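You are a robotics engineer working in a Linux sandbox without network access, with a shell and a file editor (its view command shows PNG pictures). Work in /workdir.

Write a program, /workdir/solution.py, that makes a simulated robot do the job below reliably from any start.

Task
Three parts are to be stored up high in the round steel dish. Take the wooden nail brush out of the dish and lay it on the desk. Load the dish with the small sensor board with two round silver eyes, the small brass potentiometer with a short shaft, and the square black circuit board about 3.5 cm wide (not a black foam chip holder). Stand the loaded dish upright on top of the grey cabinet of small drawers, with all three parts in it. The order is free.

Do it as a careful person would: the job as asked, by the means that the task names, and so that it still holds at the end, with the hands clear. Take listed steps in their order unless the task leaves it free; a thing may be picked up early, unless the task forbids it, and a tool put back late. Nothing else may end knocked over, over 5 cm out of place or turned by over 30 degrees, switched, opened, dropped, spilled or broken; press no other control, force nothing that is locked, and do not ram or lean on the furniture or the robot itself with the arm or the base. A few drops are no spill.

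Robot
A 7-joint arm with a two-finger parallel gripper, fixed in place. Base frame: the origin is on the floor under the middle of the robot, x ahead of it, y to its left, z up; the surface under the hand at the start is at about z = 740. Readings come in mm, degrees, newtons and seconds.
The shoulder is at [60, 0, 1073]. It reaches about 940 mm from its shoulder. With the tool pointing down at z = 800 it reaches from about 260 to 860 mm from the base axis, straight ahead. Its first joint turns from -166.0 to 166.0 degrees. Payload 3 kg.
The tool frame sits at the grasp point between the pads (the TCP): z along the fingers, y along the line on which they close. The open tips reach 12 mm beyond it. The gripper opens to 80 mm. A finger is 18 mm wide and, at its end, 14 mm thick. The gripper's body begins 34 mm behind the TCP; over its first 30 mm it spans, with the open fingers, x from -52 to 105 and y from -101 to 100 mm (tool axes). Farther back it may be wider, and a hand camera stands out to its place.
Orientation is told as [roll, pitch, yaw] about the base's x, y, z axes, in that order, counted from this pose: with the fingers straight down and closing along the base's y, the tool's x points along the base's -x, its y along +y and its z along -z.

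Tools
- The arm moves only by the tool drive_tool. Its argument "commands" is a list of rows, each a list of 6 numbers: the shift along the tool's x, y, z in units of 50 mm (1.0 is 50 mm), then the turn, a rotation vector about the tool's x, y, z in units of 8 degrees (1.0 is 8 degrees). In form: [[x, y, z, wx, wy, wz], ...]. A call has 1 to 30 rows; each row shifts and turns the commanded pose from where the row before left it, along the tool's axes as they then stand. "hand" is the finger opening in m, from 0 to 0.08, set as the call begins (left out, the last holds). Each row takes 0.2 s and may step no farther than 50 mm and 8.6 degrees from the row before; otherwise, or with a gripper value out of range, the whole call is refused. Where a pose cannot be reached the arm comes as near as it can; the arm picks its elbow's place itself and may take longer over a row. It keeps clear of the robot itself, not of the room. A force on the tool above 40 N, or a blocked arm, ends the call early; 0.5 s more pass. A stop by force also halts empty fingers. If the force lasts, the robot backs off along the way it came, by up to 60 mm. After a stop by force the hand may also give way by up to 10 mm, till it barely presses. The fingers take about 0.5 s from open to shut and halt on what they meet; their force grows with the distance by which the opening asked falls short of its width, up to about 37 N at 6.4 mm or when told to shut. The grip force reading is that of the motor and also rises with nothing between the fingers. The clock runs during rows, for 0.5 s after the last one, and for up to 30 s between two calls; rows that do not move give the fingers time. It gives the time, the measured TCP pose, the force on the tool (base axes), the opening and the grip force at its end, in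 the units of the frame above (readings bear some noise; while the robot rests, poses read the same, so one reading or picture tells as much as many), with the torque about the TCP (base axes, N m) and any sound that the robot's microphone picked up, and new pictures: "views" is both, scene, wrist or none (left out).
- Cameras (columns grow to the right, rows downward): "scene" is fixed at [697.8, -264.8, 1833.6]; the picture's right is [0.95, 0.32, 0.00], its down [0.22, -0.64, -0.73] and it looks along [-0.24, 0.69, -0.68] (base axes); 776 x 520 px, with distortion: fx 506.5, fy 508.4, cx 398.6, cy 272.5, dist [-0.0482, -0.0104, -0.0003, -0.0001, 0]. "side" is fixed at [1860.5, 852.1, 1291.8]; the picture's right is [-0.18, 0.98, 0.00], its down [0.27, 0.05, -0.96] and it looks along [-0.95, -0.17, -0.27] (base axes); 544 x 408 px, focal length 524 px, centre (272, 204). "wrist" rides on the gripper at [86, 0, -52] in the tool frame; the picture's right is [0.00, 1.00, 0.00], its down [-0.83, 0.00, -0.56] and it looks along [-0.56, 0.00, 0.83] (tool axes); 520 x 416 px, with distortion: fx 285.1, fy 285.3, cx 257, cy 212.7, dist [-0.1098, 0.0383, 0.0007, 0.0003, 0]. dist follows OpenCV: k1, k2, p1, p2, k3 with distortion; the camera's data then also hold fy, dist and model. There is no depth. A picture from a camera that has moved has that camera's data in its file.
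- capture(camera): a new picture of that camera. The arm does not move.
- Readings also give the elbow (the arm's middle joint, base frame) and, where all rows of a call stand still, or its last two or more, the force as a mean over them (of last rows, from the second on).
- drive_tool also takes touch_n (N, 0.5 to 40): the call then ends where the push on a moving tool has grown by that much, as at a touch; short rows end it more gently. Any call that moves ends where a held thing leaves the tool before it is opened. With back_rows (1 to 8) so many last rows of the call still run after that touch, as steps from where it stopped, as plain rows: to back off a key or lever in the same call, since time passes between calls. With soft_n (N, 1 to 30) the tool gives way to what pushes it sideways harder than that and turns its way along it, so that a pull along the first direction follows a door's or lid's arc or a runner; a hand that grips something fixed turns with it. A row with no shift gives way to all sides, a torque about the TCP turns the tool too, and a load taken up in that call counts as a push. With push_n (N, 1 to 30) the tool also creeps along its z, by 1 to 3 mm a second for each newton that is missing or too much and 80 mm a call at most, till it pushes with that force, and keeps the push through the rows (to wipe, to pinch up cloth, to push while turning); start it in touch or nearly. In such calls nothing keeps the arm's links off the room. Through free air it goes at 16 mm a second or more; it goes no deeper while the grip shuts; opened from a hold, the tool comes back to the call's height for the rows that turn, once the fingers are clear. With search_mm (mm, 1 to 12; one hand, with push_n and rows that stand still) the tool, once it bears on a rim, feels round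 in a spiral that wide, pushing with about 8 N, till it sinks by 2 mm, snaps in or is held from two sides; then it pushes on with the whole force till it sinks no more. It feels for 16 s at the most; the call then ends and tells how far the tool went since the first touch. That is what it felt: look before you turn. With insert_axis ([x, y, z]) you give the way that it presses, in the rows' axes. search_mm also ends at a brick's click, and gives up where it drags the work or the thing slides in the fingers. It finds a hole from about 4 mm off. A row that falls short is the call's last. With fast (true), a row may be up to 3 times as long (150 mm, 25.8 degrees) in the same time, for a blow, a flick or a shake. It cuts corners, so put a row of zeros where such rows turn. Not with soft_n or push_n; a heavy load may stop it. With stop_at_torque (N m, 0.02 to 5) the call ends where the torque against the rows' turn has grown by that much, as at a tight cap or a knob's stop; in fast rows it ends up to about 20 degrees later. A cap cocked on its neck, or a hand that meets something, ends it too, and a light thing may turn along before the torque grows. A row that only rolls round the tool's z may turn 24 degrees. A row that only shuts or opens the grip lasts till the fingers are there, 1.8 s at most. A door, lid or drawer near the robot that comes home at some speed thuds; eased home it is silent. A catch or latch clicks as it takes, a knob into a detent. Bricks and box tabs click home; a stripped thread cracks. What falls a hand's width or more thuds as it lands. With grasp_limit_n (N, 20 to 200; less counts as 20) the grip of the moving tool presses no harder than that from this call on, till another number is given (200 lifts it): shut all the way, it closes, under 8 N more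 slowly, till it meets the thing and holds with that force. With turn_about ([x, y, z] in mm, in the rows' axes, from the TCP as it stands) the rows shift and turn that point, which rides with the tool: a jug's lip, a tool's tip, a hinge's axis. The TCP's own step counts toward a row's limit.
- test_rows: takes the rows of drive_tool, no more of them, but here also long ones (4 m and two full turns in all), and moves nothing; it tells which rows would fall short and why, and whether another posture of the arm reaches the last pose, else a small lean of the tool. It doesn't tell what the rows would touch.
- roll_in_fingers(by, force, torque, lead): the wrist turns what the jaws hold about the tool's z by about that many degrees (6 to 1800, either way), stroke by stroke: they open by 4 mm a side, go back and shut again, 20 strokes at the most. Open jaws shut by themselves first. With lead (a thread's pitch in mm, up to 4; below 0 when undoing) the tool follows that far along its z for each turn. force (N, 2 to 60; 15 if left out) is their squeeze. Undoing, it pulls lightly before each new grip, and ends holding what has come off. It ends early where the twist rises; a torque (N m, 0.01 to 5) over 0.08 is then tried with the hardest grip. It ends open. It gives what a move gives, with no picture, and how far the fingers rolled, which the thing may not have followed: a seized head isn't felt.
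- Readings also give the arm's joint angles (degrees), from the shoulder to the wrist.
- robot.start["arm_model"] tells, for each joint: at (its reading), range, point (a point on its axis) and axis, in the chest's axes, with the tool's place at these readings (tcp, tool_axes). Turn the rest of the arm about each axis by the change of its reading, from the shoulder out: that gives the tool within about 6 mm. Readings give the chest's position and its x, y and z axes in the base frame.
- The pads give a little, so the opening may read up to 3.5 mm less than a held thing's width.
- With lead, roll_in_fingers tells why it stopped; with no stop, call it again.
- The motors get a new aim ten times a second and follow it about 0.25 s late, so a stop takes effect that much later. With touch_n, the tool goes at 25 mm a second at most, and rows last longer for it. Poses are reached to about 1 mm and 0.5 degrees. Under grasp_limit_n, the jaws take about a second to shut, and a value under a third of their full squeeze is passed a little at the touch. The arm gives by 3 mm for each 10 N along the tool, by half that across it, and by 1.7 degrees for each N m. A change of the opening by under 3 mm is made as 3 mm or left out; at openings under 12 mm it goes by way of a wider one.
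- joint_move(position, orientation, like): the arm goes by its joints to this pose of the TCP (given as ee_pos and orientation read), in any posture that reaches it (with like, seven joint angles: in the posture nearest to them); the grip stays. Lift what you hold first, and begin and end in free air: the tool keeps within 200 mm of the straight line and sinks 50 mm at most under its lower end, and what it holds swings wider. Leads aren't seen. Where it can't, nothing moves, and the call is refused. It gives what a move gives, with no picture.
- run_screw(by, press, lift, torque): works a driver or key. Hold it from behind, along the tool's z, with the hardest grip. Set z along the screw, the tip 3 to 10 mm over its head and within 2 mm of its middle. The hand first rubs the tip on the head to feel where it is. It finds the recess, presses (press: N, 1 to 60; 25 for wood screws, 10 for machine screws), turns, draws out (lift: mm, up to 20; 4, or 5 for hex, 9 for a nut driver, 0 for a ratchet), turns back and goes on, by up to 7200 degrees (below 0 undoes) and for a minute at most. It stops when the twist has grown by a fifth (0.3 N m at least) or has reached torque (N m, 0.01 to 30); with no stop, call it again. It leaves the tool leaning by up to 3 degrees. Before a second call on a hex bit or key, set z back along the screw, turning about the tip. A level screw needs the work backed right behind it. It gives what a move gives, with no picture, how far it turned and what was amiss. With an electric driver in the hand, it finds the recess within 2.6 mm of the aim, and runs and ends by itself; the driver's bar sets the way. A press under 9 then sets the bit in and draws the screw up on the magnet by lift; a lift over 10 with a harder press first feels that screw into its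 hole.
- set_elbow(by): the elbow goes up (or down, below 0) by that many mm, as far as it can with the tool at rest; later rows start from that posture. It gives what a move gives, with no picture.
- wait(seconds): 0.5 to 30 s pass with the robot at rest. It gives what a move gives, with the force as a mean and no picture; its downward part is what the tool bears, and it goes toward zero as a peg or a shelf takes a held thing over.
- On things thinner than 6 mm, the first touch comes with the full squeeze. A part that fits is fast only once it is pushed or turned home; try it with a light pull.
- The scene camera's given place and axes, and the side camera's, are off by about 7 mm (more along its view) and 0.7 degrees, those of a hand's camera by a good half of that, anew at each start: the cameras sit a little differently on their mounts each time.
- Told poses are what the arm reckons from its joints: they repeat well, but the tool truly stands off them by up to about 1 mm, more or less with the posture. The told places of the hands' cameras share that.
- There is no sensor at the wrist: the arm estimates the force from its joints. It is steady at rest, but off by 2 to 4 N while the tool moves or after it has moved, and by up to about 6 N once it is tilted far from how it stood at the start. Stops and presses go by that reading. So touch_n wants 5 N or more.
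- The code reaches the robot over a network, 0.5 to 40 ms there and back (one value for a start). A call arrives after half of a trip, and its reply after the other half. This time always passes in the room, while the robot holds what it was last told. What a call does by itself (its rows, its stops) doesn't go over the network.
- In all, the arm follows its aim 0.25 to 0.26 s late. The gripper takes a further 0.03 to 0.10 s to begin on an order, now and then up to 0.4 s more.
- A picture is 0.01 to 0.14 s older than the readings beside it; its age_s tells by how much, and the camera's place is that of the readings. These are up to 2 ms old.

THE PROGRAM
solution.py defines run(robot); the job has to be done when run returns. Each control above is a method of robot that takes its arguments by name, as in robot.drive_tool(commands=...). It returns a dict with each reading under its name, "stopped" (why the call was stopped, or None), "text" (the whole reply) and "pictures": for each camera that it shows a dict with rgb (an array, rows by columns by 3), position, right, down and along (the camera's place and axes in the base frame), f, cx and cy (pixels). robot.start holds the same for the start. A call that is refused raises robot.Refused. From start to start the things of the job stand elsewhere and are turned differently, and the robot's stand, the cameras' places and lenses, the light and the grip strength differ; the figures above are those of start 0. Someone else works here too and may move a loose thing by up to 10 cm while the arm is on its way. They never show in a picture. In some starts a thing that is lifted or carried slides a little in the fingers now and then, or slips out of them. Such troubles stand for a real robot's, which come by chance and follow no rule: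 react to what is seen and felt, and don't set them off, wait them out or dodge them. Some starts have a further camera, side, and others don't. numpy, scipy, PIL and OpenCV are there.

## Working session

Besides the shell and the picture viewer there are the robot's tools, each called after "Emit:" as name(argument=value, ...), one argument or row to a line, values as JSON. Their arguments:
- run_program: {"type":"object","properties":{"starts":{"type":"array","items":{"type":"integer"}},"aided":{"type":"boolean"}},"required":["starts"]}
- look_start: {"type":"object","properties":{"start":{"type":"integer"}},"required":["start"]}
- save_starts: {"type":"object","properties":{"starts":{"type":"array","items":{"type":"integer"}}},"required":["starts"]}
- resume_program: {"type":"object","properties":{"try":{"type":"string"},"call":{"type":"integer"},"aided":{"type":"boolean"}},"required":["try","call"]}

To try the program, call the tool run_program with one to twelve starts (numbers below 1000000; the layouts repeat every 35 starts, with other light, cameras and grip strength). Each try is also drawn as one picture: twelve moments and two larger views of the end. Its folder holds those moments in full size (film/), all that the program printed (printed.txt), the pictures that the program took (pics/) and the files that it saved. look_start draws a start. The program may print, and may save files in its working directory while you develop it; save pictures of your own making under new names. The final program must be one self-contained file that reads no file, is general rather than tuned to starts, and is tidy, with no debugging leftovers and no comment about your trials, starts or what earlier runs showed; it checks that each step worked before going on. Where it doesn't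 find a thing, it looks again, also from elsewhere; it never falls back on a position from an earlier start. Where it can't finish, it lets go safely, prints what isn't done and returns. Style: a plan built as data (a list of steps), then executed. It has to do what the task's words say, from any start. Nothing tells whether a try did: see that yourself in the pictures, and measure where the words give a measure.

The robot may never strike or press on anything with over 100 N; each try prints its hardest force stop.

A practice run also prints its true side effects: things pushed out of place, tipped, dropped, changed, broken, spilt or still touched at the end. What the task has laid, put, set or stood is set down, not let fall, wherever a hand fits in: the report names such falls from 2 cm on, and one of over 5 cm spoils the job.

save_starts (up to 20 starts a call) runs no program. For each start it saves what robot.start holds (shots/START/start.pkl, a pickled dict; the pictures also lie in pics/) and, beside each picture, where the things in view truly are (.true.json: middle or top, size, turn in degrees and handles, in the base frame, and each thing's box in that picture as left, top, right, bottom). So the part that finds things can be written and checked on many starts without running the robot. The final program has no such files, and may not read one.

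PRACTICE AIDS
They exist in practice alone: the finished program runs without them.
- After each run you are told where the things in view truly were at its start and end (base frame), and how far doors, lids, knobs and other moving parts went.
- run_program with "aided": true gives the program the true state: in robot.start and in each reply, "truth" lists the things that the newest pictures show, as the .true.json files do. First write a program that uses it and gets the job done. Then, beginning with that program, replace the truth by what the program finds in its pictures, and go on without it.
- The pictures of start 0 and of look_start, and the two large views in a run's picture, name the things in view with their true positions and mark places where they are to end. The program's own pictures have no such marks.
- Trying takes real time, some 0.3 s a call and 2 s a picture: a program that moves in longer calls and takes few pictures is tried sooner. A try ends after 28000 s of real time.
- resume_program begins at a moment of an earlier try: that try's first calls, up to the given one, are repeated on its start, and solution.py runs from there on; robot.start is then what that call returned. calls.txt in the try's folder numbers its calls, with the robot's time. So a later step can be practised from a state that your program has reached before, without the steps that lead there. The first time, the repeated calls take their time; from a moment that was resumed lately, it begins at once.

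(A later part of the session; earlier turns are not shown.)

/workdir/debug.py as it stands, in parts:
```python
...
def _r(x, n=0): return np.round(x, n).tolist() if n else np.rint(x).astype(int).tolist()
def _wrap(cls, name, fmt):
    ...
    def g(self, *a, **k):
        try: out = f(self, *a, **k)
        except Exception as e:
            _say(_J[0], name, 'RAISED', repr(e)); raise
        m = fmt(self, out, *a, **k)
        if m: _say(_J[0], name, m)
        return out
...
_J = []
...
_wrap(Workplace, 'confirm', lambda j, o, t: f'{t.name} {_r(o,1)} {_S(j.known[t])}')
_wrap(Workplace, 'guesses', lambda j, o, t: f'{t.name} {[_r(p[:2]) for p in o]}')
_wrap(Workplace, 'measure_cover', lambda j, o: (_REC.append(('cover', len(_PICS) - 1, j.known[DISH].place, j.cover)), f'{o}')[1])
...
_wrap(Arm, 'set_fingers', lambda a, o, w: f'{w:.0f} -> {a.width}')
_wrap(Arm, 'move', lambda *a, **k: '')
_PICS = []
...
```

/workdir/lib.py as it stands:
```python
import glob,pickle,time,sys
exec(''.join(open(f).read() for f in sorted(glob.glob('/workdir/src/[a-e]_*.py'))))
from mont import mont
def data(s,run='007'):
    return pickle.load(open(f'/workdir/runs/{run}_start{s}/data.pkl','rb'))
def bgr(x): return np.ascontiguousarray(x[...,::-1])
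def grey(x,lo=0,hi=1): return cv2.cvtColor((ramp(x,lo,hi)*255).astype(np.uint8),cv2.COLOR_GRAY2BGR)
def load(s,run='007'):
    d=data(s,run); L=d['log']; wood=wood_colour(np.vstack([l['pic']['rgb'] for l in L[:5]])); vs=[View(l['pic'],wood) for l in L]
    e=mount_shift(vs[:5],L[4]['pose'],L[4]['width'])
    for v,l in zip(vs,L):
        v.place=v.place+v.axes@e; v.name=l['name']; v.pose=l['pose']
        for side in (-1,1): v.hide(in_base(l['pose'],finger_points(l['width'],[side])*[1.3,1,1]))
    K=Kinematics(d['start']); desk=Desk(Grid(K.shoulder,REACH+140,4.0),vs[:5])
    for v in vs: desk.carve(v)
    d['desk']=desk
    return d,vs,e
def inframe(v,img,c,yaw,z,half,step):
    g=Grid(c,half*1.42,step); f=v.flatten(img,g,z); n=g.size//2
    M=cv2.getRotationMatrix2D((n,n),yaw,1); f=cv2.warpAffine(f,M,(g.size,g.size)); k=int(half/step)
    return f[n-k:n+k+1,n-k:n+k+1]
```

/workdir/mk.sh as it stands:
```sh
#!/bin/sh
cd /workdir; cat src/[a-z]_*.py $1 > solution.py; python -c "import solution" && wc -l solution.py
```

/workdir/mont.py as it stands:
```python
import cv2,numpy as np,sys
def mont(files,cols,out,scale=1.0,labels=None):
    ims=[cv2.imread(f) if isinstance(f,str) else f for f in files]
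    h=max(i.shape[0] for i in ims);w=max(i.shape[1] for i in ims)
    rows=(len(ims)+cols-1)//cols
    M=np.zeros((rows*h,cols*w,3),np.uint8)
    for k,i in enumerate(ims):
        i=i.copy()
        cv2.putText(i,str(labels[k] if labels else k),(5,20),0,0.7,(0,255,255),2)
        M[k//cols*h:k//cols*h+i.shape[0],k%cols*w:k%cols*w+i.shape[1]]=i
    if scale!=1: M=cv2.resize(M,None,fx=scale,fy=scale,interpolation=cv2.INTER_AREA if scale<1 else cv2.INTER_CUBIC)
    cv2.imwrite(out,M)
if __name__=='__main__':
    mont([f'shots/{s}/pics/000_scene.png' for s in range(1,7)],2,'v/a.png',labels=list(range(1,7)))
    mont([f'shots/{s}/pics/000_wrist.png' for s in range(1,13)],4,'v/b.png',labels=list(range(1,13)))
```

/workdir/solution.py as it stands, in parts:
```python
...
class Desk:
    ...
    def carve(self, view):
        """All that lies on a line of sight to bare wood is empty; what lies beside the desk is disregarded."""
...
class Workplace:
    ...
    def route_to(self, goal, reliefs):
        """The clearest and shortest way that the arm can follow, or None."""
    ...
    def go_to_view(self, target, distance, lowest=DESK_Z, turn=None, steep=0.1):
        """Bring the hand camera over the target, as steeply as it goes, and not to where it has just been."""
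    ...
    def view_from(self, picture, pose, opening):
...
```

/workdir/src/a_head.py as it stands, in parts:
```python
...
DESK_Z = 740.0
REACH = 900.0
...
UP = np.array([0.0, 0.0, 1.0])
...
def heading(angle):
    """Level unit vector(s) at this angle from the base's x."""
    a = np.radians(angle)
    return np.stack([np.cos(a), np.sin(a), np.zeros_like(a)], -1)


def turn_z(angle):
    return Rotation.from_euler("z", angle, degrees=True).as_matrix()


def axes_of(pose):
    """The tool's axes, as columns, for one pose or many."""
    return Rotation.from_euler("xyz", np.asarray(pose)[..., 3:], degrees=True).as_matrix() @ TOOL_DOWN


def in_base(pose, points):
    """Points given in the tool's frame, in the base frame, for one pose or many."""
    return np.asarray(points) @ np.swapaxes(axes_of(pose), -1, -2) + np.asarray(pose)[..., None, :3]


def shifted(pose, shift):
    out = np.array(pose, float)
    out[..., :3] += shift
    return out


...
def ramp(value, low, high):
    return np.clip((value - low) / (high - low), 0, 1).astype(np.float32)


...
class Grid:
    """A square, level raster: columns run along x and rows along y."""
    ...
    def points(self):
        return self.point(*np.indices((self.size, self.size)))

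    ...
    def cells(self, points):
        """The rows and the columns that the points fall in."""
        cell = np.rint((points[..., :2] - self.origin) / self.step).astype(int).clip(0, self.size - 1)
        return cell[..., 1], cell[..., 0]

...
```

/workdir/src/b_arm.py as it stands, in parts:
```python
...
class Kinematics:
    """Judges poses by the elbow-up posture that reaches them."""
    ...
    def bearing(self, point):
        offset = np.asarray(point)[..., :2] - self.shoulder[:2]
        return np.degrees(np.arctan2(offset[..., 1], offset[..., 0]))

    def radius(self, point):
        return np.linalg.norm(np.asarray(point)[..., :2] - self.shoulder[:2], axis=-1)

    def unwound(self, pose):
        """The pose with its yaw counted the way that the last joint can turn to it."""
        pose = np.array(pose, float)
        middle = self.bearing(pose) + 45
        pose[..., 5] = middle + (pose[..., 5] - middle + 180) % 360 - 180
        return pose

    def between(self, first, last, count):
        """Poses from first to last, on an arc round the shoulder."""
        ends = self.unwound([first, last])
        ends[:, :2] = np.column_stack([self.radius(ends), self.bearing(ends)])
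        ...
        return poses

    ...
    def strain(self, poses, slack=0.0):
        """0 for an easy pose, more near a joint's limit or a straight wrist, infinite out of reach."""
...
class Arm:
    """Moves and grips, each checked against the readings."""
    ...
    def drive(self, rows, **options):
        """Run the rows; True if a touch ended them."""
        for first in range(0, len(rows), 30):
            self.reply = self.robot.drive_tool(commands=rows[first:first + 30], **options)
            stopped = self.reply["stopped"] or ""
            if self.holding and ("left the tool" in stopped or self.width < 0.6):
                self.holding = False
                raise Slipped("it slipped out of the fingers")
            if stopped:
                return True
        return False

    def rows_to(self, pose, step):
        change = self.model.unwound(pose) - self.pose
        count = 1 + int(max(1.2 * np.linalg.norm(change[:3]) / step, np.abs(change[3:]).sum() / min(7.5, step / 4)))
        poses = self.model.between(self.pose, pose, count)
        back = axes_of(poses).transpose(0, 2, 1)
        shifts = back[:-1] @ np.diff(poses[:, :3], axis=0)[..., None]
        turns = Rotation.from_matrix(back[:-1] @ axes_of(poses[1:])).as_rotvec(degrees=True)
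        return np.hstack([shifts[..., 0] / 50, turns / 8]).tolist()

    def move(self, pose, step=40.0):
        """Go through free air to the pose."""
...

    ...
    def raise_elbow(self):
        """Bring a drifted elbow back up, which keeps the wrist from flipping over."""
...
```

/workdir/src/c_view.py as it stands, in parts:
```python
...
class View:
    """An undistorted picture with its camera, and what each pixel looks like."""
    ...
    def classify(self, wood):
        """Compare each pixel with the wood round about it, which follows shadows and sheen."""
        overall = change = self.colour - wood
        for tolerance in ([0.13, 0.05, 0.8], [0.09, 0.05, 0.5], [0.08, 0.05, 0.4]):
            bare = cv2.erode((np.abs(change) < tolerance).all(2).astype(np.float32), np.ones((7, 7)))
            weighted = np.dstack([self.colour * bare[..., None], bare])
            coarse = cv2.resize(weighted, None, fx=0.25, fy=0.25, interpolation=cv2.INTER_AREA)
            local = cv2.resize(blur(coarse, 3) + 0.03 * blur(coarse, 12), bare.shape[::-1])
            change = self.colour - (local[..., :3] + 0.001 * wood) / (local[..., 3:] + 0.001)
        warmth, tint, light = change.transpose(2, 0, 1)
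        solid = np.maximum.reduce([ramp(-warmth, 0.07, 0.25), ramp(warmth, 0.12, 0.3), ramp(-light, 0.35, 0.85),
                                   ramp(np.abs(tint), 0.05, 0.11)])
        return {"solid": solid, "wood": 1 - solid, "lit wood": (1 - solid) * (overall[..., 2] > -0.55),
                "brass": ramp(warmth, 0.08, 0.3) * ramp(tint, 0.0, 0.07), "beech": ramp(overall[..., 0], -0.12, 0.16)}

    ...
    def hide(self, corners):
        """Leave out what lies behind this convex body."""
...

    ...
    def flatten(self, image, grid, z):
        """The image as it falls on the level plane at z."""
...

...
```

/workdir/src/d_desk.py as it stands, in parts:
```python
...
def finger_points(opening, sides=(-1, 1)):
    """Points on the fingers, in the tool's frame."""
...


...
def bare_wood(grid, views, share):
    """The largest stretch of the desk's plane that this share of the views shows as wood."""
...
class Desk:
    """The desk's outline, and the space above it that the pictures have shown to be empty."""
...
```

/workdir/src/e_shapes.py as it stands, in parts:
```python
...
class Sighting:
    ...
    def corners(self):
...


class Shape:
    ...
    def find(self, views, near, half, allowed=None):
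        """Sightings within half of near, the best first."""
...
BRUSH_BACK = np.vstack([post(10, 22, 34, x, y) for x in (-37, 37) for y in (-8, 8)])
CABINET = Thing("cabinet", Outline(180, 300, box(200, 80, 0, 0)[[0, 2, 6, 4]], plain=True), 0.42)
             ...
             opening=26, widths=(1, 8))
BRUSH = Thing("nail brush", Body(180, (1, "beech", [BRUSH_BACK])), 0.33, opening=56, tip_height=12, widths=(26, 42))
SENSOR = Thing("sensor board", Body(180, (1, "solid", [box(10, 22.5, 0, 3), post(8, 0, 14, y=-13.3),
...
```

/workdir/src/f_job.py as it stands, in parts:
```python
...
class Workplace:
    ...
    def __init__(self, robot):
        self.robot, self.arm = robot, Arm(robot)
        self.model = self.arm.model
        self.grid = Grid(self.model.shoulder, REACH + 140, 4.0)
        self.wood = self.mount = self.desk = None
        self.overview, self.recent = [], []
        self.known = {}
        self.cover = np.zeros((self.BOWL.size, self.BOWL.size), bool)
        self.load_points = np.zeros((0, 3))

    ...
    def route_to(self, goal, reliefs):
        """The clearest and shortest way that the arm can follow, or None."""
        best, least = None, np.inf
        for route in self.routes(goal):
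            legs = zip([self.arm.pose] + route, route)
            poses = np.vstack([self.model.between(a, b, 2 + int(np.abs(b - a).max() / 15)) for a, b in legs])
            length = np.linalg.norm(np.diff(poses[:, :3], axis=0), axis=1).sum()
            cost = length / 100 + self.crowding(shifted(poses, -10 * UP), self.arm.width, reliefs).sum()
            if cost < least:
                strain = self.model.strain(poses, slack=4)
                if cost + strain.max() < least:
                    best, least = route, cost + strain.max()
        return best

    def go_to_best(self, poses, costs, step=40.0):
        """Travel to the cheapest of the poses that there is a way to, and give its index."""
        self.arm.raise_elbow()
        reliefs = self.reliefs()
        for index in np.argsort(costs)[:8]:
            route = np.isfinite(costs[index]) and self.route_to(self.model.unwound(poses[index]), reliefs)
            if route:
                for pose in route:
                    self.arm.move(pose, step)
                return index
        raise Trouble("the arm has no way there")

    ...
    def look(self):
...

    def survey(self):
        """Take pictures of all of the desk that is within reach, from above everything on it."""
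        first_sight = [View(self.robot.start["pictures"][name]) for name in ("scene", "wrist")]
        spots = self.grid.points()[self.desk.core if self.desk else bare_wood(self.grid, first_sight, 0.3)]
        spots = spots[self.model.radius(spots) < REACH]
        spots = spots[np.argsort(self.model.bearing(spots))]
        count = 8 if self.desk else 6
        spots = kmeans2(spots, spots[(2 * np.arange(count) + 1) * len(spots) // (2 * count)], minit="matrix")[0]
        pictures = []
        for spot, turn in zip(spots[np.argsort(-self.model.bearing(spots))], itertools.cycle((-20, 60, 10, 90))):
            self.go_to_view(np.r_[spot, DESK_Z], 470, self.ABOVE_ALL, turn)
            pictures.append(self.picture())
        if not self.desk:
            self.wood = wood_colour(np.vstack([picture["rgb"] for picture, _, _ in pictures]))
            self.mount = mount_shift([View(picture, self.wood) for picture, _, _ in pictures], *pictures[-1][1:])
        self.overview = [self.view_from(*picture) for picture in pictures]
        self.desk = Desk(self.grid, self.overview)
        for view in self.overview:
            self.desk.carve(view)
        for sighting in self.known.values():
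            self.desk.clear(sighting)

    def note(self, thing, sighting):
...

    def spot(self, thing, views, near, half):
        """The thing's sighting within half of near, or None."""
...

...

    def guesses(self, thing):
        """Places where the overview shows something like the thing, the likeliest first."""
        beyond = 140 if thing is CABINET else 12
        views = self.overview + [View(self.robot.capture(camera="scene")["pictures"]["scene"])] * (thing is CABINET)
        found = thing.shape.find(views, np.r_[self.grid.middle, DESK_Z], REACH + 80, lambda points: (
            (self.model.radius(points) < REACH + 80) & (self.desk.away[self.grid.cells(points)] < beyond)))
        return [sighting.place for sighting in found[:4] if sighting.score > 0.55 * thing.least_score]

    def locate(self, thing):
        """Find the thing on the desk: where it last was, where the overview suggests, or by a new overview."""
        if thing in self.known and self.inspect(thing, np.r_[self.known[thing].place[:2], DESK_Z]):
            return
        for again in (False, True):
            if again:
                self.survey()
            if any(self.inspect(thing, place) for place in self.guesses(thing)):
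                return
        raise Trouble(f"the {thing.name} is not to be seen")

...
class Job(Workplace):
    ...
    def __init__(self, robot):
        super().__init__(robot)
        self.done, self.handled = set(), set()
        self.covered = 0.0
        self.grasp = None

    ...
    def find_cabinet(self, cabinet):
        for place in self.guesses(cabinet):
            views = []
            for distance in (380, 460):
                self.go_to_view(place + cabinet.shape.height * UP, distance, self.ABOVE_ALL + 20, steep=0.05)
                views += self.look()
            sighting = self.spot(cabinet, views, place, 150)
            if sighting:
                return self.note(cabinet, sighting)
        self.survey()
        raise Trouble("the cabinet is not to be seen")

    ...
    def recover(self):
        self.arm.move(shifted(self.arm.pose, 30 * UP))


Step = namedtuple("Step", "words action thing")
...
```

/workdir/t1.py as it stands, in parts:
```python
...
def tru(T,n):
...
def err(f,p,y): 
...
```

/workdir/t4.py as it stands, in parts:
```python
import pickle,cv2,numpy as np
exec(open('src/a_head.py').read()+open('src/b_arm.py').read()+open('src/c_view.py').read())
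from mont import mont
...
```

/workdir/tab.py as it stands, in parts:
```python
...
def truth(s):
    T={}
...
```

```bash
cd /workdir && cat >> lib.py <<'EOF'
def views_of(run):
    d=pickle.load(open(f'/workdir/runs/{run}/data.pkl','rb')); out=[]
    for (pic,pose,w),held in d['pics']:
        v=View(pic,d['wood']); v.place=v.place+v.axes@d['mount']; v.pose=pose
        for side in (-1,1): v.hide(in_base(pose,finger_points(w,[side])*(1.4,1,1)))
        out.append(v)
    return d,out
EOF
python -c "
from lib import *
d,vs=views_of('008_start8')
I=[]
for i in (12,13,16):
    I+=[bgr((vs[i].rgb*(0.5+0.5*vs[i].seen[...,None])).astype(np.uint8))]
for i in (13,16): I+=[grey(vs[i].looks['beech'])]
I+=[cv2.resize(cv2.imread('runs/008_start8/pics/022_scene.png'),(560,375))]
mont(I,3,'v/a.png',0.8)
"
```

```text
(no output)
```

View /workdir/v/a.png

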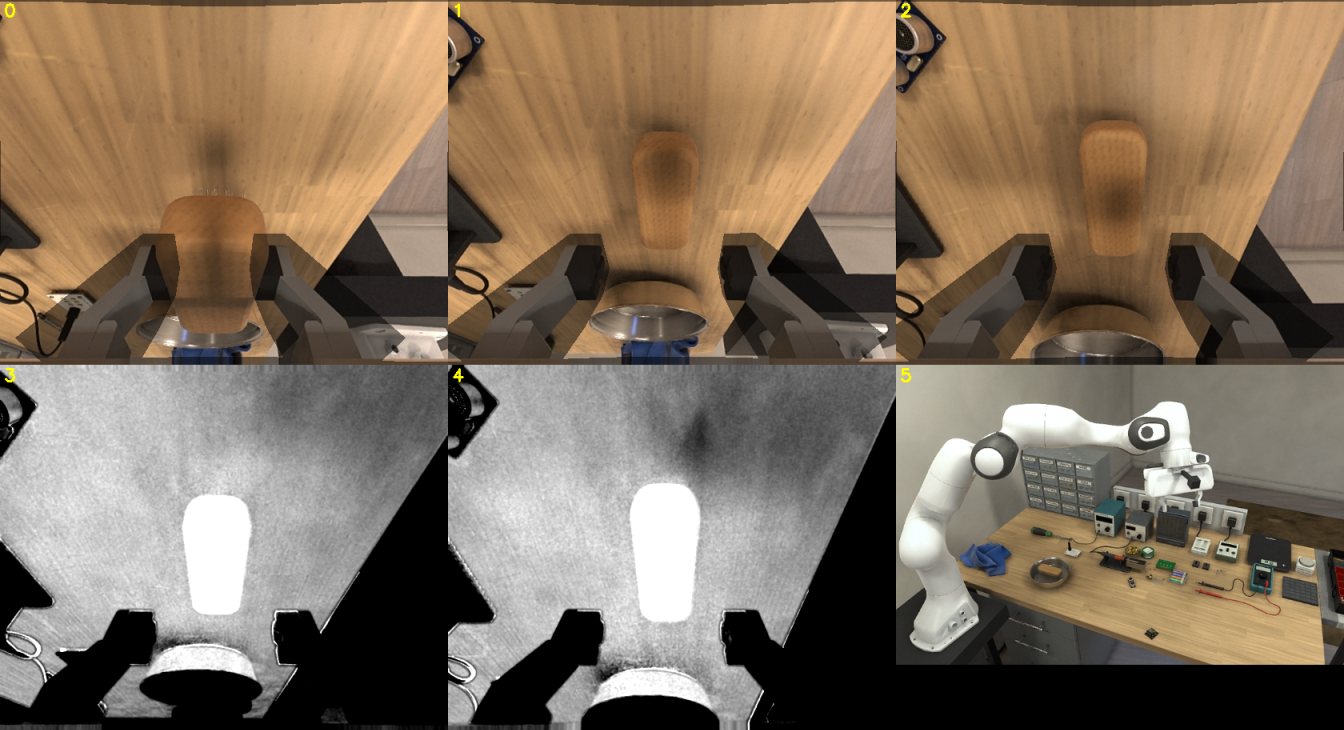

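```bash
cd /workdir && python - <<'EOF'
s=open('src/c_view.py').read()
s=s.replace("ramp(overall[..., 0], -0.12, 0.16)","ramp(overall[..., 0], -0.12, 0.33)")
open('src/c_view.py','w').write(s)
s=open('src/e_shapes.py').read()
s=s.replace('[BRUSH_BACK])), 0.33,','[BRUSH_BACK])), 0.25,')
open('src/e_shapes.py','w').write(s)
s=open('src/f_job.py').read()
s=s.replace('''        beyond = 140 if thing is CABINET else 12
        views = self.overview + [View(self.robot.capture(camera="scene")["pictures"]["scene"])] * (thing is CABINET)
''','''        views, beyond = (self.overview + self.first_sight, 140) if thing is CABINET else (self.overview, 12)
''')
s=s.replace('''        first_sight = [View(self.robot.start["pictures"][name]) for name in ("scene", "wrist")]
''','')
s=s.replace("bare_wood(self.grid, first_sight, 0.3)","bare_wood(self.grid, self.first_sight, 0.3)")
s=s.replace('''        self.wood = self.mount = self.desk = None
''','''        self.first_sight = [View(robot.start["pictures"][name]) for name in ("scene", "wrist")]
        self.wood = self.mount = self.desk = None
''')
s=s.replace('''        self.arm.raise_elbow()
        reliefs = self.reliefs()
''','''        reliefs = self.reliefs()
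''')
s=s.replace('''                    self.arm.move(pose, step)
''','''                    self.arm.move(pose, step)
                    self.arm.raise_elbow()
''')
s=s.replace('''        self.arm.move(shifted(self.arm.pose, 30 * UP))
''','''        self.arm.move(shifted(self.arm.pose, 30 * UP))
        self.arm.raise_elbow()
''')
open('src/f_job.py','w').write(s)
EOF
./mk.sh debug.py
```

```text
1049 solution.py
```

Emit:
run_program(
  starts=[8,0],
)

```text
start 8: the program ran to its end; ended at 355 s after 154 calls; force stops 0; side effects: none; picture: runs/009_start8/film.png
truly, at the start (base frame, mm): nail brush middle [340.0, -200.0, 771.0], turned -90.0 degrees; electronics desk top [450.0, -480.0, 740.0], turned -90.0 degrees; distance sensor middle [430.0, -499.0, 747.0], turned 36.0 degrees; parts dish top [340.0, -200.0, 754.0], turned -90.0 degrees; brass potentiometer middle [483.0, -549.0, 748.0], turned 94.0 degrees; stepper driver board middle [238.0, -639.0, 744.0], turned -113.0 degrees; steel parts dish middle [340.0, -200.0, 761.0], turned -90.0 degrees; small parts cabinet top top [835.0, 10.0, 1040.0], turned -90.0 degrees
truly, at the end (base frame, mm): nail brush middle [340.0, -200.0, 771.0], turned -90.0 degrees; electronics desk top [450.0, -480.0, 740.0], turned -90.0 degrees; distance sensor middle [430.0, -499.0, 747.0], turned 36.0 degrees; parts dish top [340.0, -200.0, 754.0], turned -90.0 degrees; brass potentiometer middle [483.0, -549.0, 748.0], turned 94.0 degrees; stepper driver board middle [238.0, -639.0, 744.0], turned -113.0 degrees; steel parts dish middle [340.0, -200.0, 761.0], turned -90.0 degrees; small parts cabinet top top [835.0, 10.0, 1040.0], turned -90.0 degrees; green rechargeable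 cell middle [496.0, -650.0, 748.0], turned -90.0 degrees; orange rechargeable cell middle [511.0, -650.0, 748.0], turned -90.0 degrees; blue rechargeable cell middle [526.0, -650.0, 748.0], turned -90.0 degrees; red probe middle [478.0, -765.0, 745.0], turned -90.0 degrees; cell tray middle [520.0, -650.0, 744.0], turned -90.0 degrees; purple rechargeable cell middle [541.0, -650.0, 748.0], turned -90.0 degrees; black probe middle [520.0, -765.0, 745.0], turned -90.0 degrees; driver chip middle [234.0, -633.0, 747.0], turned -113.0 degrees
truly, parts that move: top second small parts cabinet drawer slides from 0 (shut) to 125 (open) mm: 0 at the start, 0 to 0 on the way, 0 at the end; top left small parts cabinet drawer slides from 0 (shut) to 125 (open) mm: 0 at the start, 0 to 0 on the way, 0 at the end; top third small parts cabinet drawer slides from 0 (shut) to 125 (open) mm: 0 at the start, 0 to 0 on the way, 0 at the end; top right small parts cabinet drawer slides from 0 (shut) to 125 (open) mm: 0 at the start, 0 to 0 on the way, 0 at the end; second right small parts cabinet drawer slides from 0 (shut) to 125 (open) mm: 0 at the start, 0 to 0 on the way, 0 at the end; heat dial turns from 0 (shut) to 270 (open) degrees: 0 at the start, 0 to 0 on the way, 0 at the end; station power key slides from 0 (shut) to 2 (open) mm: -0 at the start, -0 to -0 on the way, -0 at the end; supply power key slides from 0 (shut) to 2 (open) mm: -0 at the start, -0 to -0 on the way, -0 at the end
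Trying to find the cabinet: the cabinet is not to be seen.
Trying to find the cabinet: the cabinet is not to be seen.
Trying to find the cabinet: the cabinet is not to be seen.
Trying to find the cabinet: the cabinet is not to be seen.
Trying to find the cabinet: the cabinet is not to be seen.
Not done: find the cabinet; lay the nail brush on the desk; put the sensor board in the dish; put the black board in the dish; put the potentiometer in the dish; stand the dish on the cabinet.

start 0: the program crashed; ended at 59 s after 19 calls; force stops 0; side effects: none; picture: runs/009_start0/film.png
truly, at the start (base frame, mm): nail brush middle [200.0, 390.0, 771.0], turned 0.0 degrees; electronics desk top [480.0, 500.0, 740.0], turned 0.0 degrees; distance sensor middle [290.0, 268.0, 747.0], turned 26.0 degrees; parts dish top [200.0, 390.0, 754.0], turned 0.0 degrees; brass potentiometer middle [575.0, 391.0, 748.0], turned -44.0 degrees; stepper driver board middle [607.0, 328.0, 744.0], turned 161.0 degrees; steel parts dish middle [200.0, 390.0, 761.0], turned 0.0 degrees; small parts cabinet top top [-10.0, 885.0, 1040.0], turned 0.0 degrees
truly, at the end (base frame, mm): nail brush middle [200.0, 390.0, 771.0], turned 0.0 degrees; electronics desk top [480.0, 500.0, 740.0], turned 0.0 degrees; distance sensor middle [290.0, 268.0, 747.0], turned 26.0 degrees; parts dish top [200.0, 390.0, 754.0], turned 0.0 degrees; brass potentiometer middle [575.0, 391.0, 748.0], turned -44.0 degrees; stepper driver board middle [607.0, 328.0, 744.0], turned 161.0 degrees; steel parts dish middle [200.0, 390.0, 761.0], turned 0.0 degrees; small parts cabinet top top [-10.0, 885.0, 1040.0], turned 0.0 degrees
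truly, parts that move: top left small parts cabinet drawer slides from 0 (shut) to 125 (open) mm: 0 at the start, 0 to 0 on the way, 0 at the end; top second small parts cabinet drawer slides from 0 (shut) to 125 (open) mm: 0 at the start, 0 to 0 on the way, 0 at the end; top third small parts cabinet drawer slides from 0 (shut) to 125 (open) mm: 0 at the start, 0 to 0 on the way, 0 at the end; second left small parts cabinet drawer slides from 0 (shut) to 125 (open) mm: 0 at the start, 0 to 0 on the way, 0 at the end; top right small parts cabinet drawer slides from 0 (shut) to 125 (open) mm: 0 at the start, 0 to 0 on the way, 0 at the end; second right small parts cabinet drawer slides from 0 (shut) to 125 (open) mm: 0 at the start, 0 to 0 on the way, 0 at the end; voltage dial turns from 0 (shut) to 270 (open) degrees: 0 at the start, 0 to 0 on the way, 0 at the end; heat dial turns from 0 (shut) to 270 (open) degrees: 0 at the start, 0 to 0 on the way, 0 at the end
Trying to find the cabinet: the arm fell short of its aim.
Traceback (most recent call last):
  File "solution.py", line 998, in run
    step.action(job, step.thing)
    ~~~~~~~~~~~^^^^^^^^^^^^^^^^^
  File "solution.py", line 903, in find_cabinet
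    self.go_to_view(place + cabinet.shape.height * UP, distance, self.ABOVE_ALL + 20, steep=0.05)
    ~~~~~~~~~~~~~~~^^^^^^^^^^^^^^^^^^^^^^^^^^^^^^^^^^^^^^^^^^^^^^^^^^^^^^^^^^^^^^^^^^^^^^^^^^^^^^
  File "solution.py", line 718, in go_to_view
    self.go_to_best(poses, costs)
    ~~~~~~~~~~~~~~~^^^^^^^^^^^^^^
  File "solution.py", line 1018, in g
    try: out = f(self, *a, **k)
               ~^^^^^^^^^^^^^^^
  File "solution.py", line 698, in go_to_best
    self.arm.move(pose, step)
    ~~~~~~~~~~~~~^^^^^^^^^^^^
  File "solution.py", line 1018, in g
    try: out = f(self, *a, **k)
               ~^^^^^^^^^^^^^^^
  File "solution.py", line 231, in move
    raise Trouble("the arm fell short of its aim")
<run_path>.Trouble: the arm fell short of its aim

During handling of the above exception, another exception occurred:

Traceback (most recent call last):
  File "solution.py", line 1045, in run
    try: _run(robot)
         ~~~~^^^^^^^
  File "solution.py", line 1003, in run
    job.recover()
    ~~~~~~~~~~~^^
  File "solution.py", line 978, in recover
    self.arm.move(shifted(self.arm.pose, 30 * UP))
    ~~~~~~~~~~~~~^^^^^^^^^^^^^^^^^^^^^^^^^^^^^^^^^
  File "solution.py", line 1018, in g
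    try: out = f(self, *a, **k)
               ~^^^^^^^^^^^^^^^
  File "solution.py", line 231, in move
    raise Trouble("the arm fell short of its aim")
<run_path>.Trouble: the arm fell short of its aim
```

```bash
cd /workdir && grep -E "guesses|spot" runs/009_start8/log.txt | cut -c1-150 | head; tail -12 runs/009_start0/log.txt | cut -c1-170; tail -4 runs/009_start0/calls.txt | cut -c1-300
```

```text
  29.8 guesses cabinet [[326, 302], [308, 259]]
  62.6 spot cabinet None
  80.4 spot cabinet None
 133.6 guesses cabinet []
 190.6 guesses cabinet []
 245.5 guesses cabinet []
 302.2 guesses cabinet []
  18.4 go_to_best [470, 639, 1127, 0, 24, 160] cost 0.8 q [58, 42, 10, 52, -31, 86, -92]
  18.4 picture #3
  23.1 go_to_best [460, 408, 1127, 0, 24, 30] cost 0.3 q [49, 19, -7, 83, 7, 102, 12]
  23.1 picture #4
  27.3 go_to_best [669, 421, 1127, 0, 24, 137] cost 1.8 q [39, 34, 3, 64, -26, 80, -92]
  27.3 picture #5
  27.3 survey mount [-2.7, 1.8, -4.7]
  27.3 guesses cabinet [[-278, 338], [-23, 890], [-217, 305], [-174, 284]]
  58.3 move RAISED Trouble('the arm fell short of its aim')
  58.3 go_to_best RAISED Trouble('the arm fell short of its aim')
  59.1 move RAISED Trouble('the arm fell short of its aim')
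cpu 26
16 27.3 s capture
17 57.6 s drive_tool
18 58.3 s drive_tool
19 59.1 s drive_tool
```

```bash
cd /workdir && cat > t2.py <<'EOF'
from t1 import *
from tab import truth
def sets():
    for r in ('009_start8','009_start0'):
        d,vs=views_of(r); yield int(r.split('start')[1]),d['start'],vs[:6]
    for s in (7,32,8,34,16,1,11,24):
        d,vs,e=load(s); yield s,d['start'],vs[:5]
ims=[]
for s,st,vs in list(sets())[:2]:
    K=Kinematics(st); desk=Desk(Grid(K.shoulder,1040,4.),vs); p,y,sh=tru(truth(s),'small parts cabinet top')
    fs=[View(st['pictures'][n]) for n in ('scene','wrist')]
    C=np.r_[K.shoulder[:2],740]; ok=lambda P:(K.radius(P)<980)&(desk.away[desk.grid.cells(P)]<140)
    for name,V in (('all',vs+fs),('scene',fs[:1]),('sv+scene',vs+fs[:1])):
        print(s,name,[err(f,p,y) for f in sh.find(V,C,980,ok)])
    g=Grid(C,1100,6.)
    for v in fs+vs[:3]:
        im=bgr(v.flatten(v.rgb,g,1040)); im[v.flatten(v.seen,g,1040)<.5]=0
        cv2.polylines(im,[(((p+sh.corners@turn_z(y).T)[:,:2]-g.origin)/6).astype(np.int32)],True,(0,0,255)); ims.append(im[::-1])
mont(ims,5,'v/a.png',0.8)
EOF
python t2.py
```

```text
Traceback (most recent call last):
  File "/workdir/t2.py", line 1, in <module>
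    from t1 import *
  File "/workdir/t1.py", line 2, in <module>
    OFF={'stepper driver board':(0,0,0,BOARD_SHAPE,740),'distance sensor':(0,3.5,90,SENSOR_SHAPE,740),'brass potentiometer':(4.5,3.5,-90,POT_SHAPE,740),'nail brush':(0,0,0,BRUSH_SHAPE,754),'steel parts dish':(0,0,0,DISH_SHAPE,740),'small parts cabinet top':(0,0,0,CABINET_SHAPE,740)}
                                       ^^^^^^^^^^^
NameError: name 'BOARD_SHAPE' is not defined
```

View /workdir/v/a.png

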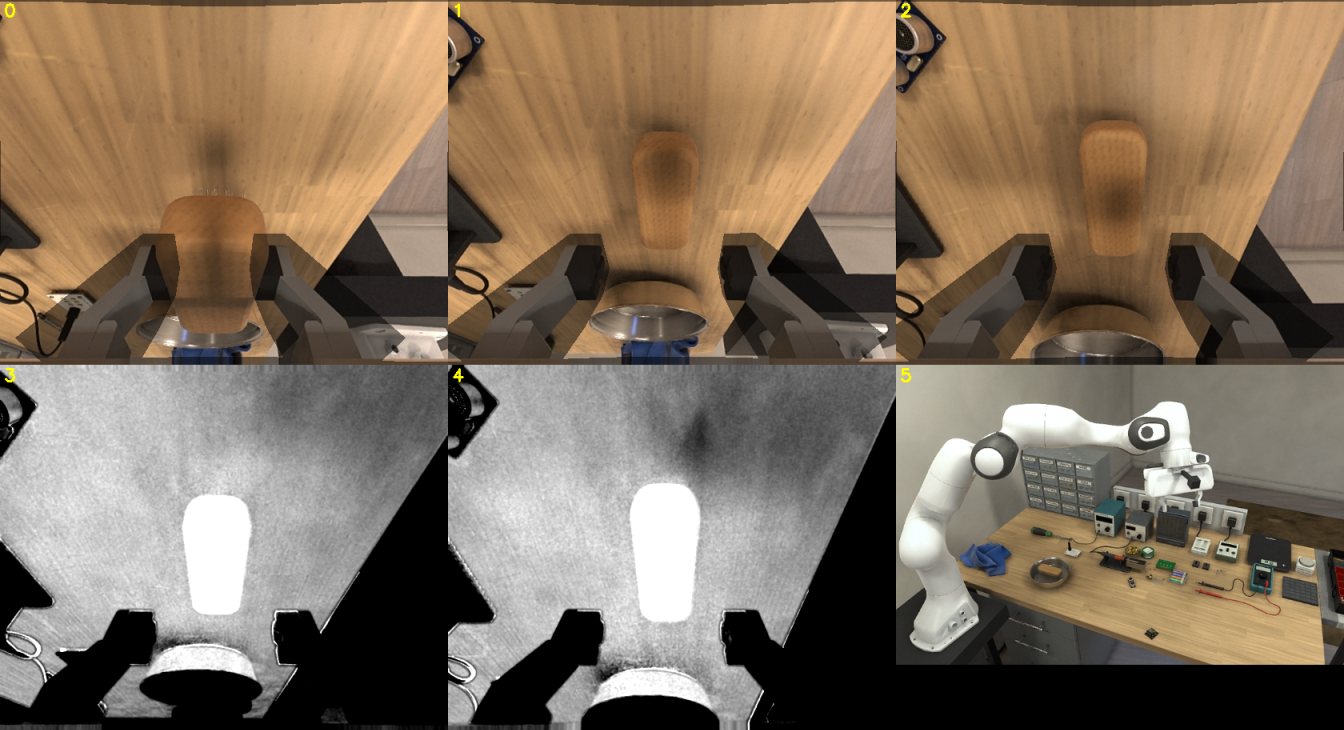

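```bash
cd /workdir && sed -i -E 's/([A-Z]+)_SHAPE/\1.shape/g' t1.py && python t2.py
```

```text
8 all ['0.25(-509,292,-22)', '0.24(-527,249,-22)', '0.23(-549,191,-22)', '0.19(-599,65,-22)']
8 scene ['0.49(-3,26,2)', '0.43(-129,-534,2)', '0.26(-599,65,-22)', '0.24(-570,137,-22)']
8 sv+scene ['0.46(-3,26,2)', '0.25(-509,292,-22)', '0.24(-527,249,-22)', '0.23(-549,191,-22)']
0 all ['0.29(-268,-547,-28)', '0.28(-13,5,0)', '0.26(-207,-580,-28)', '0.26(-164,-601,-28)']
0 scene ['0.35(475,-48,0)', '0.31(-13,5,0)', '0.29(-167,-601,-28)', '0.28(-207,-580,-28)']
0 sv+scene ['0.29(-268,-547,-28)', '0.28(475,-41,0)', '0.28(-13,5,0)', '0.26(-164,-601,-28)']
```

```bash
cd /workdir && cat >> lib.py <<'EOF'
def fake_job(run,n=6):
    G={}; exec(''.join(open(f).read() for f in sorted(glob.glob('/workdir/src/[a-z]_*.py'))),G)
    d=pickle.load(open(f'/workdir/runs/{run}/data.pkl','rb'))
    class R: start=d['start']
    j=G['Job'](R); j.wood,j.mount=d['wood'],d['mount']
    j.overview=[j.view_from(*p) for p,h in d['pics'][:n]]; j.desk=G['Desk'](j.grid,j.overview[:6])
    for v in j.overview: j.desk.carve(v)
    p=d['pics'][n-1][0]; j.arm.reply=dict(ee_pos=list(p[1][:3]),orientation=list(p[1][3:]),width=p[2])
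    return G,j,d
EOF
cat > t2.py <<'EOF'
from lib import *
G,j,d=fake_job('009_start0')
def gb(poses,costs):
    i=np.argmin(costs); r=j.route_to(j.model.unwound(poses[i]),j.reliefs()); print(j.arm.pose,r); pickle.dump(r,open('r.pkl','wb'))
    open('solution.py','w').write(open('src/a_head.py').read()+open('src/b_arm.py').read()+f'''
def run(robot):
    arm=Arm(robot); rows=arm.rows_to(np.array({r[0].tolist()}),40); print(len(rows))
    for k in range(0,len(rows),8):
        r=robot.drive_tool(commands=rows[k:k+8]); print(r['ee_pos'],r['orientation'],r['joint angles'],r['stopped'])
    print(r['text'][:500])
''')
j.go_to_best=gb
j.go_to_view(np.array([-278,338,1040.]),380,1130,steep=0.05)
EOF
python t2.py
```

```text
[ 6.6910e+02  4.2060e+02  1.1266e+03 -1.0000e-01  2.3800e+01  1.3720e+02] [array([-305.72474663,  365.73295408, 1343.04393874,    0.        ,
         18.        ,  134.99152053])]
```

Emit:
resume_program(
  try="009_start0",
  call=16,
)

```text
start 0: the program ran to its end; ended at 38 s after 4 calls; force stops 0; side effects: none; picture: runs/010_start0/film.png
truly, at the start (base frame, mm): nail brush middle [200.0, 390.0, 771.0], turned 0.0 degrees; electronics desk top [480.0, 500.0, 740.0], turned 0.0 degrees; distance sensor middle [290.0, 268.0, 747.0], turned 26.0 degrees; parts dish top [200.0, 390.0, 754.0], turned 0.0 degrees; brass potentiometer middle [575.0, 391.0, 748.0], turned -44.0 degrees; stepper driver board middle [607.0, 328.0, 744.0], turned 161.0 degrees; steel parts dish middle [200.0, 390.0, 761.0], turned 0.0 degrees; small parts cabinet top top [-10.0, 885.0, 1040.0], turned 0.0 degrees
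truly, at the end (base frame, mm): nail brush middle [200.0, 390.0, 771.0], turned 0.0 degrees; electronics desk top [480.0, 500.0, 740.0], turned 0.0 degrees; distance sensor middle [290.0, 268.0, 747.0], turned 26.0 degrees; parts dish top [200.0, 390.0, 754.0], turned 0.0 degrees; brass potentiometer middle [575.0, 391.0, 748.0], turned -44.0 degrees; stepper driver board middle [607.0, 328.0, 744.0], turned 161.0 degrees; steel parts dish middle [200.0, 390.0, 761.0], turned 0.0 degrees; small parts cabinet top top [-10.0, 885.0, 1040.0], turned 0.0 degrees
truly, parts that move: top left small parts cabinet drawer slides from 0 (shut) to 125 (open) mm: 0 at the start, 0 to 0 on the way, 0 at the end; top second small parts cabinet drawer slides from 0 (shut) to 125 (open) mm: 0 at the start, 0 to 0 on the way, 0 at the end; top third small parts cabinet drawer slides from 0 (shut) to 125 (open) mm: 0 at the start, 0 to 0 on the way, 0 at the end; second left small parts cabinet drawer slides from 0 (shut) to 125 (open) mm: 0 at the start, 0 to 0 on the way, 0 at the end; top right small parts cabinet drawer slides from 0 (shut) to 125 (open) mm: 0 at the start, 0 to 0 on the way, 0 at the end; second right small parts cabinet drawer slides from 0 (shut) to 125 (open) mm: 0 at the start, 0 to 0 on the way, 0 at the end; supply power key slides from 0 (shut) to 2 (open) mm: -0 at the start, -0 to -0 on the way, -0 at the end; heat dial turns from 0 (shut) to 270 (open) degrees: 0 at the start, 0 to 0 on the way, 0 at the end
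31
[396.3, 594.8, 1182.6] [-0.1, 22.3, 136.5] [62.9, 31.7, 6.7, 57.8, -24.4, 98.8, -69.6] None
[99.0, 623.9, 1238.3] [0.1, 21.0, 136.2] [83.3, 29.6, 15.0, 51.4, -22.5, 115.2, -45.6] None
[-155.1, 525.7, 1294.6] [0.2, 19.2, 135.7] [101.0, 24.9, 23.4, 49.6, -16.4, 125.3, -19.0] None
[-294.6, 382.6, 1340.1] [0.2, 18.2, 135.0] [105.1, 62.1, 135.9, 43.1, -87.3, 157.3, 32.7] None
t: 38.4
ee_pos: [-294.6, 382.6, 1340.1]
orientation: [0.2, 18.2, 135.0]
ft_force: [-1.5, 0.4, 1.5]
ft_torque: [-0.27, -0.21, -0.21]
width: 79.9
gripper_force: 0.0
joint angles: [105.1, 62.1, 135.9, 43.1, -87.3, 157.3, 32.7]
elbow: [-61.2, 227.9, 1273.0]
out of reach, approached as far as the arm can: row 7 (row 7: the arm would meet the robot's body; short by 19.0 mm and 0.0 degrees)
joints allow a turn about the tool's z of: [0.0, -230.0]
chest position: [-0.2, 0.1, 1072.9]
chest axes: [[1.0, 0
```

```bash
cd /workdir && cat src/a_head.py src/b_arm.py > solution.py && cat >> solution.py <<'EOF'
import re
def run(robot):
    arm=Arm(robot); K=arm.model
    for r,z in ((450,1340),(700,1340),(450,1130),(750,1130),(500,850)):
      for end in (150,-150):
        a=arm.pose; goal=np.r_[K.shoulder[:2]+r*heading(end)[:2],z,0,0,end+30]; mid=np.r_[K.shoulder[:2]+r*heading(30)[:2],z,0,0,60]
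        P=np.vstack([K.between(a,mid,3)[:-1],K.between(mid,goal,24)]); back=axes_of(P).transpose(0,2,1)
        sh=back[:-1]@np.diff(P[:,:3],axis=0)[...,None]; tu=Rotation.from_matrix(back[:-1]@axes_of(P[1:])).as_rotvec(degrees=True)
        t=robot.test_rows(commands=np.hstack([sh[...,0]/50,tu/8]).tolist())['text']
        m=re.search(r'rows? (\d+)',t)
        print(r,z,end,(K.bearing(P[int(m.group(1))]).round(),P[int(m.group(1)),:3].round(),t[m.start():m.start()+110].replace('\n',' ')) if m else t[:80])
EOF
```

```text
(no output)
```

Emit:
resume_program(
  try="009_start0",
  call=16,
)

```text
start 0: the program ran to its end; ended at 28 s after 10 calls; force stops 0; side effects: none; picture: runs/011_start0/film.png
truly, at the start (base frame, mm): nail brush middle [200.0, 390.0, 771.0], turned 0.0 degrees; electronics desk top [480.0, 500.0, 740.0], turned 0.0 degrees; distance sensor middle [290.0, 268.0, 747.0], turned 26.0 degrees; parts dish top [200.0, 390.0, 754.0], turned 0.0 degrees; brass potentiometer middle [575.0, 391.0, 748.0], turned -44.0 degrees; stepper driver board middle [607.0, 328.0, 744.0], turned 161.0 degrees; steel parts dish middle [200.0, 390.0, 761.0], turned 0.0 degrees; small parts cabinet top top [-10.0, 885.0, 1040.0], turned 0.0 degrees
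truly, at the end (base frame, mm): nail brush middle [200.0, 390.0, 771.0], turned 0.0 degrees; electronics desk top [480.0, 500.0, 740.0], turned 0.0 degrees; distance sensor middle [290.0, 268.0, 747.0], turned 26.0 degrees; parts dish top [200.0, 390.0, 754.0], turned 0.0 degrees; brass potentiometer middle [575.0, 391.0, 748.0], turned -44.0 degrees; stepper driver board middle [607.0, 328.0, 744.0], turned 161.0 degrees; steel parts dish middle [200.0, 390.0, 761.0], turned 0.0 degrees; small parts cabinet top top [-10.0, 885.0, 1040.0], turned 0.0 degrees; driver chip middle [613.0, 332.0, 747.0], turned 161.0 degrees; green rechargeable cell middle [650.0, 546.0, 748.0], turned 0.0 degrees; orange rechargeable cell middle [650.0, 561.0, 748.0], turned 0.0 degrees; blue rechargeable cell middle [650.0, 576.0, 748.0], turned 0.0 degrees; red probe middle [765.0, 528.0, 745.0], turned 0.0 degrees; cell tray middle [650.0, 570.0, 744.0], turned 0.0 degrees; purple rechargeable cell middle [650.0, 591.0, 748.0], turned 0.0 degrees; black probe middle [765.0, 570.0, 745.0], turned 0.0 degrees
450 1340 150 (np.float64(120.0), array([-165.,  390., 1340.]), "row 21, 22, 23, 24, 25, 26, 27 (row 21: the arm would meet the robot's body; short by 29.0 mm and 4.0 degrees;")
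450 1340 -150 every row is in reach
700 1340 150 (np.float64(33.0), array([ 669.,  397., 1198.]), 'row 1, 2, 3, 4, 5, 6, 7, 8, 9, 10, 11, 12, 13, 14, 15, 16, 17, 18, 19, 20, 21, 22, 23, 24, 25, 26, 27 (row 1: ')
700 1340 -150 (np.float64(33.0), array([ 669.,  397., 1198.]), 'row 1, 2, 3, 4, 5, 6, 7, 8, 9, 10, 11, 12, 13, 14, 15, 16, 17, 18, 19, 20, 21, 22, 23, 24, 25, 26, 27 (row 1: ')
450 1130 150 (np.float64(135.0), array([-258.,  318., 1130.]), "row 24, 25, 26, 27 (row 24: the arm would meet the robot's body; short by 10.0 mm and 1.0 degrees; another pos")
450 1130 -150 every row is in reach
750 1130 150 (np.float64(32.0), array([ 696.,  391., 1129.]), 'row 2, 3, 24, 25, 26, 27 (row 2: the arm is stretched; short by 18.0 mm and 23.0 degrees; no clear posture rea')
750 1130 -150 (np.float64(32.0), array([ 696.,  391., 1129.]), 'row 2, 3 (row 2: the arm is stretched; short by 18.0 mm and 23.0 degrees; another posture of the arm reaches t')
500 850 150 every row is in reach
500 850 -150 every row is in reach
```

```bash
cd /workdir && python - <<'EOF'
s=open('src/b_arm.py').read()
s=s.replace('''            if stopped:
                return True
        return False

    def rows_to(self, pose, step):
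        change = self.model.unwound(pose) - self.pose
        count = 1 + int(max(1.2 * np.linalg.norm(change[:3]) / step, np.abs(change[3:]).sum() / min(7.5, step / 4)))
        poses = self.model.between(self.pose, pose, count)
        back = axes_of(poses).transpose(0, 2, 1)
        shifts = back[:-1] @ np.diff(poses[:, :3], axis=0)[..., None]
        turns = Rotation.from_matrix(back[:-1] @ axes_of(poses[1:])).as_rotvec(degrees=True)
        return np.hstack([shifts[..., 0] / 50, turns / 8]).tolist()
''','''            if stopped or "out of reach" in self.reply["text"]:
                return bool(stopped)
        return False

    @staticmethod
    def rows_through(poses):
        back = axes_of(poses).transpose(0, 2, 1)
        shifts = back[:-1] @ np.diff(poses[:, :3], axis=0)[..., None]
        turns = Rotation.from_matrix(back[:-1] @ axes_of(poses[1:])).as_rotvec(degrees=True)
        return np.hstack([shifts[..., 0] / 50, turns / 8]).tolist()

    def rows_to(self, pose, step):
        way = self.model.between(self.pose, pose, 20)
        fastest = 20 * np.linalg.norm(np.diff(way[:, :3], axis=0), axis=1).max()
        count = 1 + int(max(fastest / step, np.abs(way[-1, 3:] - way[0, 3:]).sum() / min(7.5, step / 4)))
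        return self.rows_through(self.model.between(self.pose, pose, count))

    def can_follow(self, poses):
        """Ask the robot itself, which also knows of its own body."""
        some = np.unique(np.linspace(0, len(poses) - 1, 31).round().astype(int))
        return "short by" not in self.robot.test_rows(commands=self.rows_through(poses[some]))["text"]
''')
open('src/b_arm.py','w').write(s)
s=open('src/f_job.py').read()
s=s.replace("if cost + strain.max() < least:","if cost + strain.max() < least and self.arm.can_follow(poses):")
s=s.replace('''        self.first_sight = [View(robot.start["pictures"][name]) for name in ("scene", "wrist")]
''','')
s=s.replace('''        spots = self.grid.points()[self.desk.core if self.desk else bare_wood(self.grid, self.first_sight, 0.3)]
        spots = spots[self.model.radius(spots) < REACH]
        spots = spots[np.argsort(self.model.bearing(spots))]
        count = 8 if self.desk else 6
        spots = kmeans2(spots, spots[(2 * np.arange(count) + 1) * len(spots) // (2 * count)], minit="matrix")[0]
''','''        spots, count = self.desk_within_reach(), 8 if self.desk else 6
        spots = kmeans2(spots, spots[(2 * np.arange(count) + 1) * len(spots) // (2 * count)], minit="matrix")[0]
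''')
s=s.replace('''    def survey(self):''','''    def desk_within_reach(self):
        """Points on the desk, from the robot's right to its left."""
        first_sight = (View(self.robot.start["pictures"][name]) for name in ("scene", "wrist"))
        spots = self.grid.points()[self.desk.core if self.desk else bare_wood(self.grid, list(first_sight), 0.3)]
        spots = spots[self.model.radius(spots) < REACH]
        return spots[np.argsort(self.model.bearing(spots))]

    def survey(self):''')
s=s.replace('''    def guesses(self, thing):
        """Places where the overview shows something like the thing, the likeliest first."""
        views, beyond = (self.overview + self.first_sight, 140) if thing is CABINET else (self.overview, 12)
''','''    def guesses(self, thing, views, beyond):
        """Places on the desk, or so far beyond the wood, that look like the thing, the likeliest first."""
''')
s=s.replace("for place in self.guesses(thing)):","for place in self.guesses(thing, self.overview, 12)):")
s=s.replace('''        for place in self.guesses(cabinet):
            views = []
            for distance in (380, 460):
                self.go_to_view(place + cabinet.shape.height * UP, distance, self.ABOVE_ALL + 20, steep=0.05)
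                views += self.look()
            sighting = self.spot(cabinet, views, place, 150)
            if sighting:
                return self.note(cabinet, sighting)
        self.survey()
        raise''','''        """Sweep the desk from high up, then measure the likeliest plain top from two sides."""
        def view_of(place, distance, turn=None):
            self.go_to_view(np.r_[place[:2], DESK_Z + cabinet.shape.height], distance, self.ABOVE_ALL + 20, turn, 0.03)
            return self.look()[0]

        bearings = self.model.bearing(self.desk_within_reach())
        self.sweep += [view_of(self.model.shoulder + 720 * heading(bearing), 470, turn=0)
                       for bearing in np.linspace(*np.percentile(bearings, (8, 92)), 4 + len(self.sweep) // 4)]
        for place in self.guesses(cabinet, self.sweep, 140):
            sighting = self.spot(cabinet, [view_of(place, 380), view_of(place, 440)], place, 150)
            if sighting:
                return self.note(cabinet, sighting)
        raise''')
s=s.replace('''        self.covered = 0.0
''','''        self.covered, self.sweep = 0.0, []
''')
open('src/f_job.py','w').write(s)
s=open('debug.py').read()
s=s.replace("lambda j, o, t: f'{t.name} {[_r(p[:2])","lambda j, o, t, *a: f'{t.name} {[_r(p[:2])")
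s=s.replace("_wrap(Arm, 'move',","_wrap(Arm, 'can_follow', lambda a, o, p: '' if o else 'NO')\n_wrap(Arm, 'move',")
s=s.replace("'RAISED', repr(e))","'RAISED', repr(e), _r(_J[0].arm.pose), _r(_J[0].arm.reply['joint angles']), _J[0].arm.reply.get('stopped'))")
open('debug.py','w').write(s)
EOF
./mk.sh debug.py
```

```text
1064 solution.py
```

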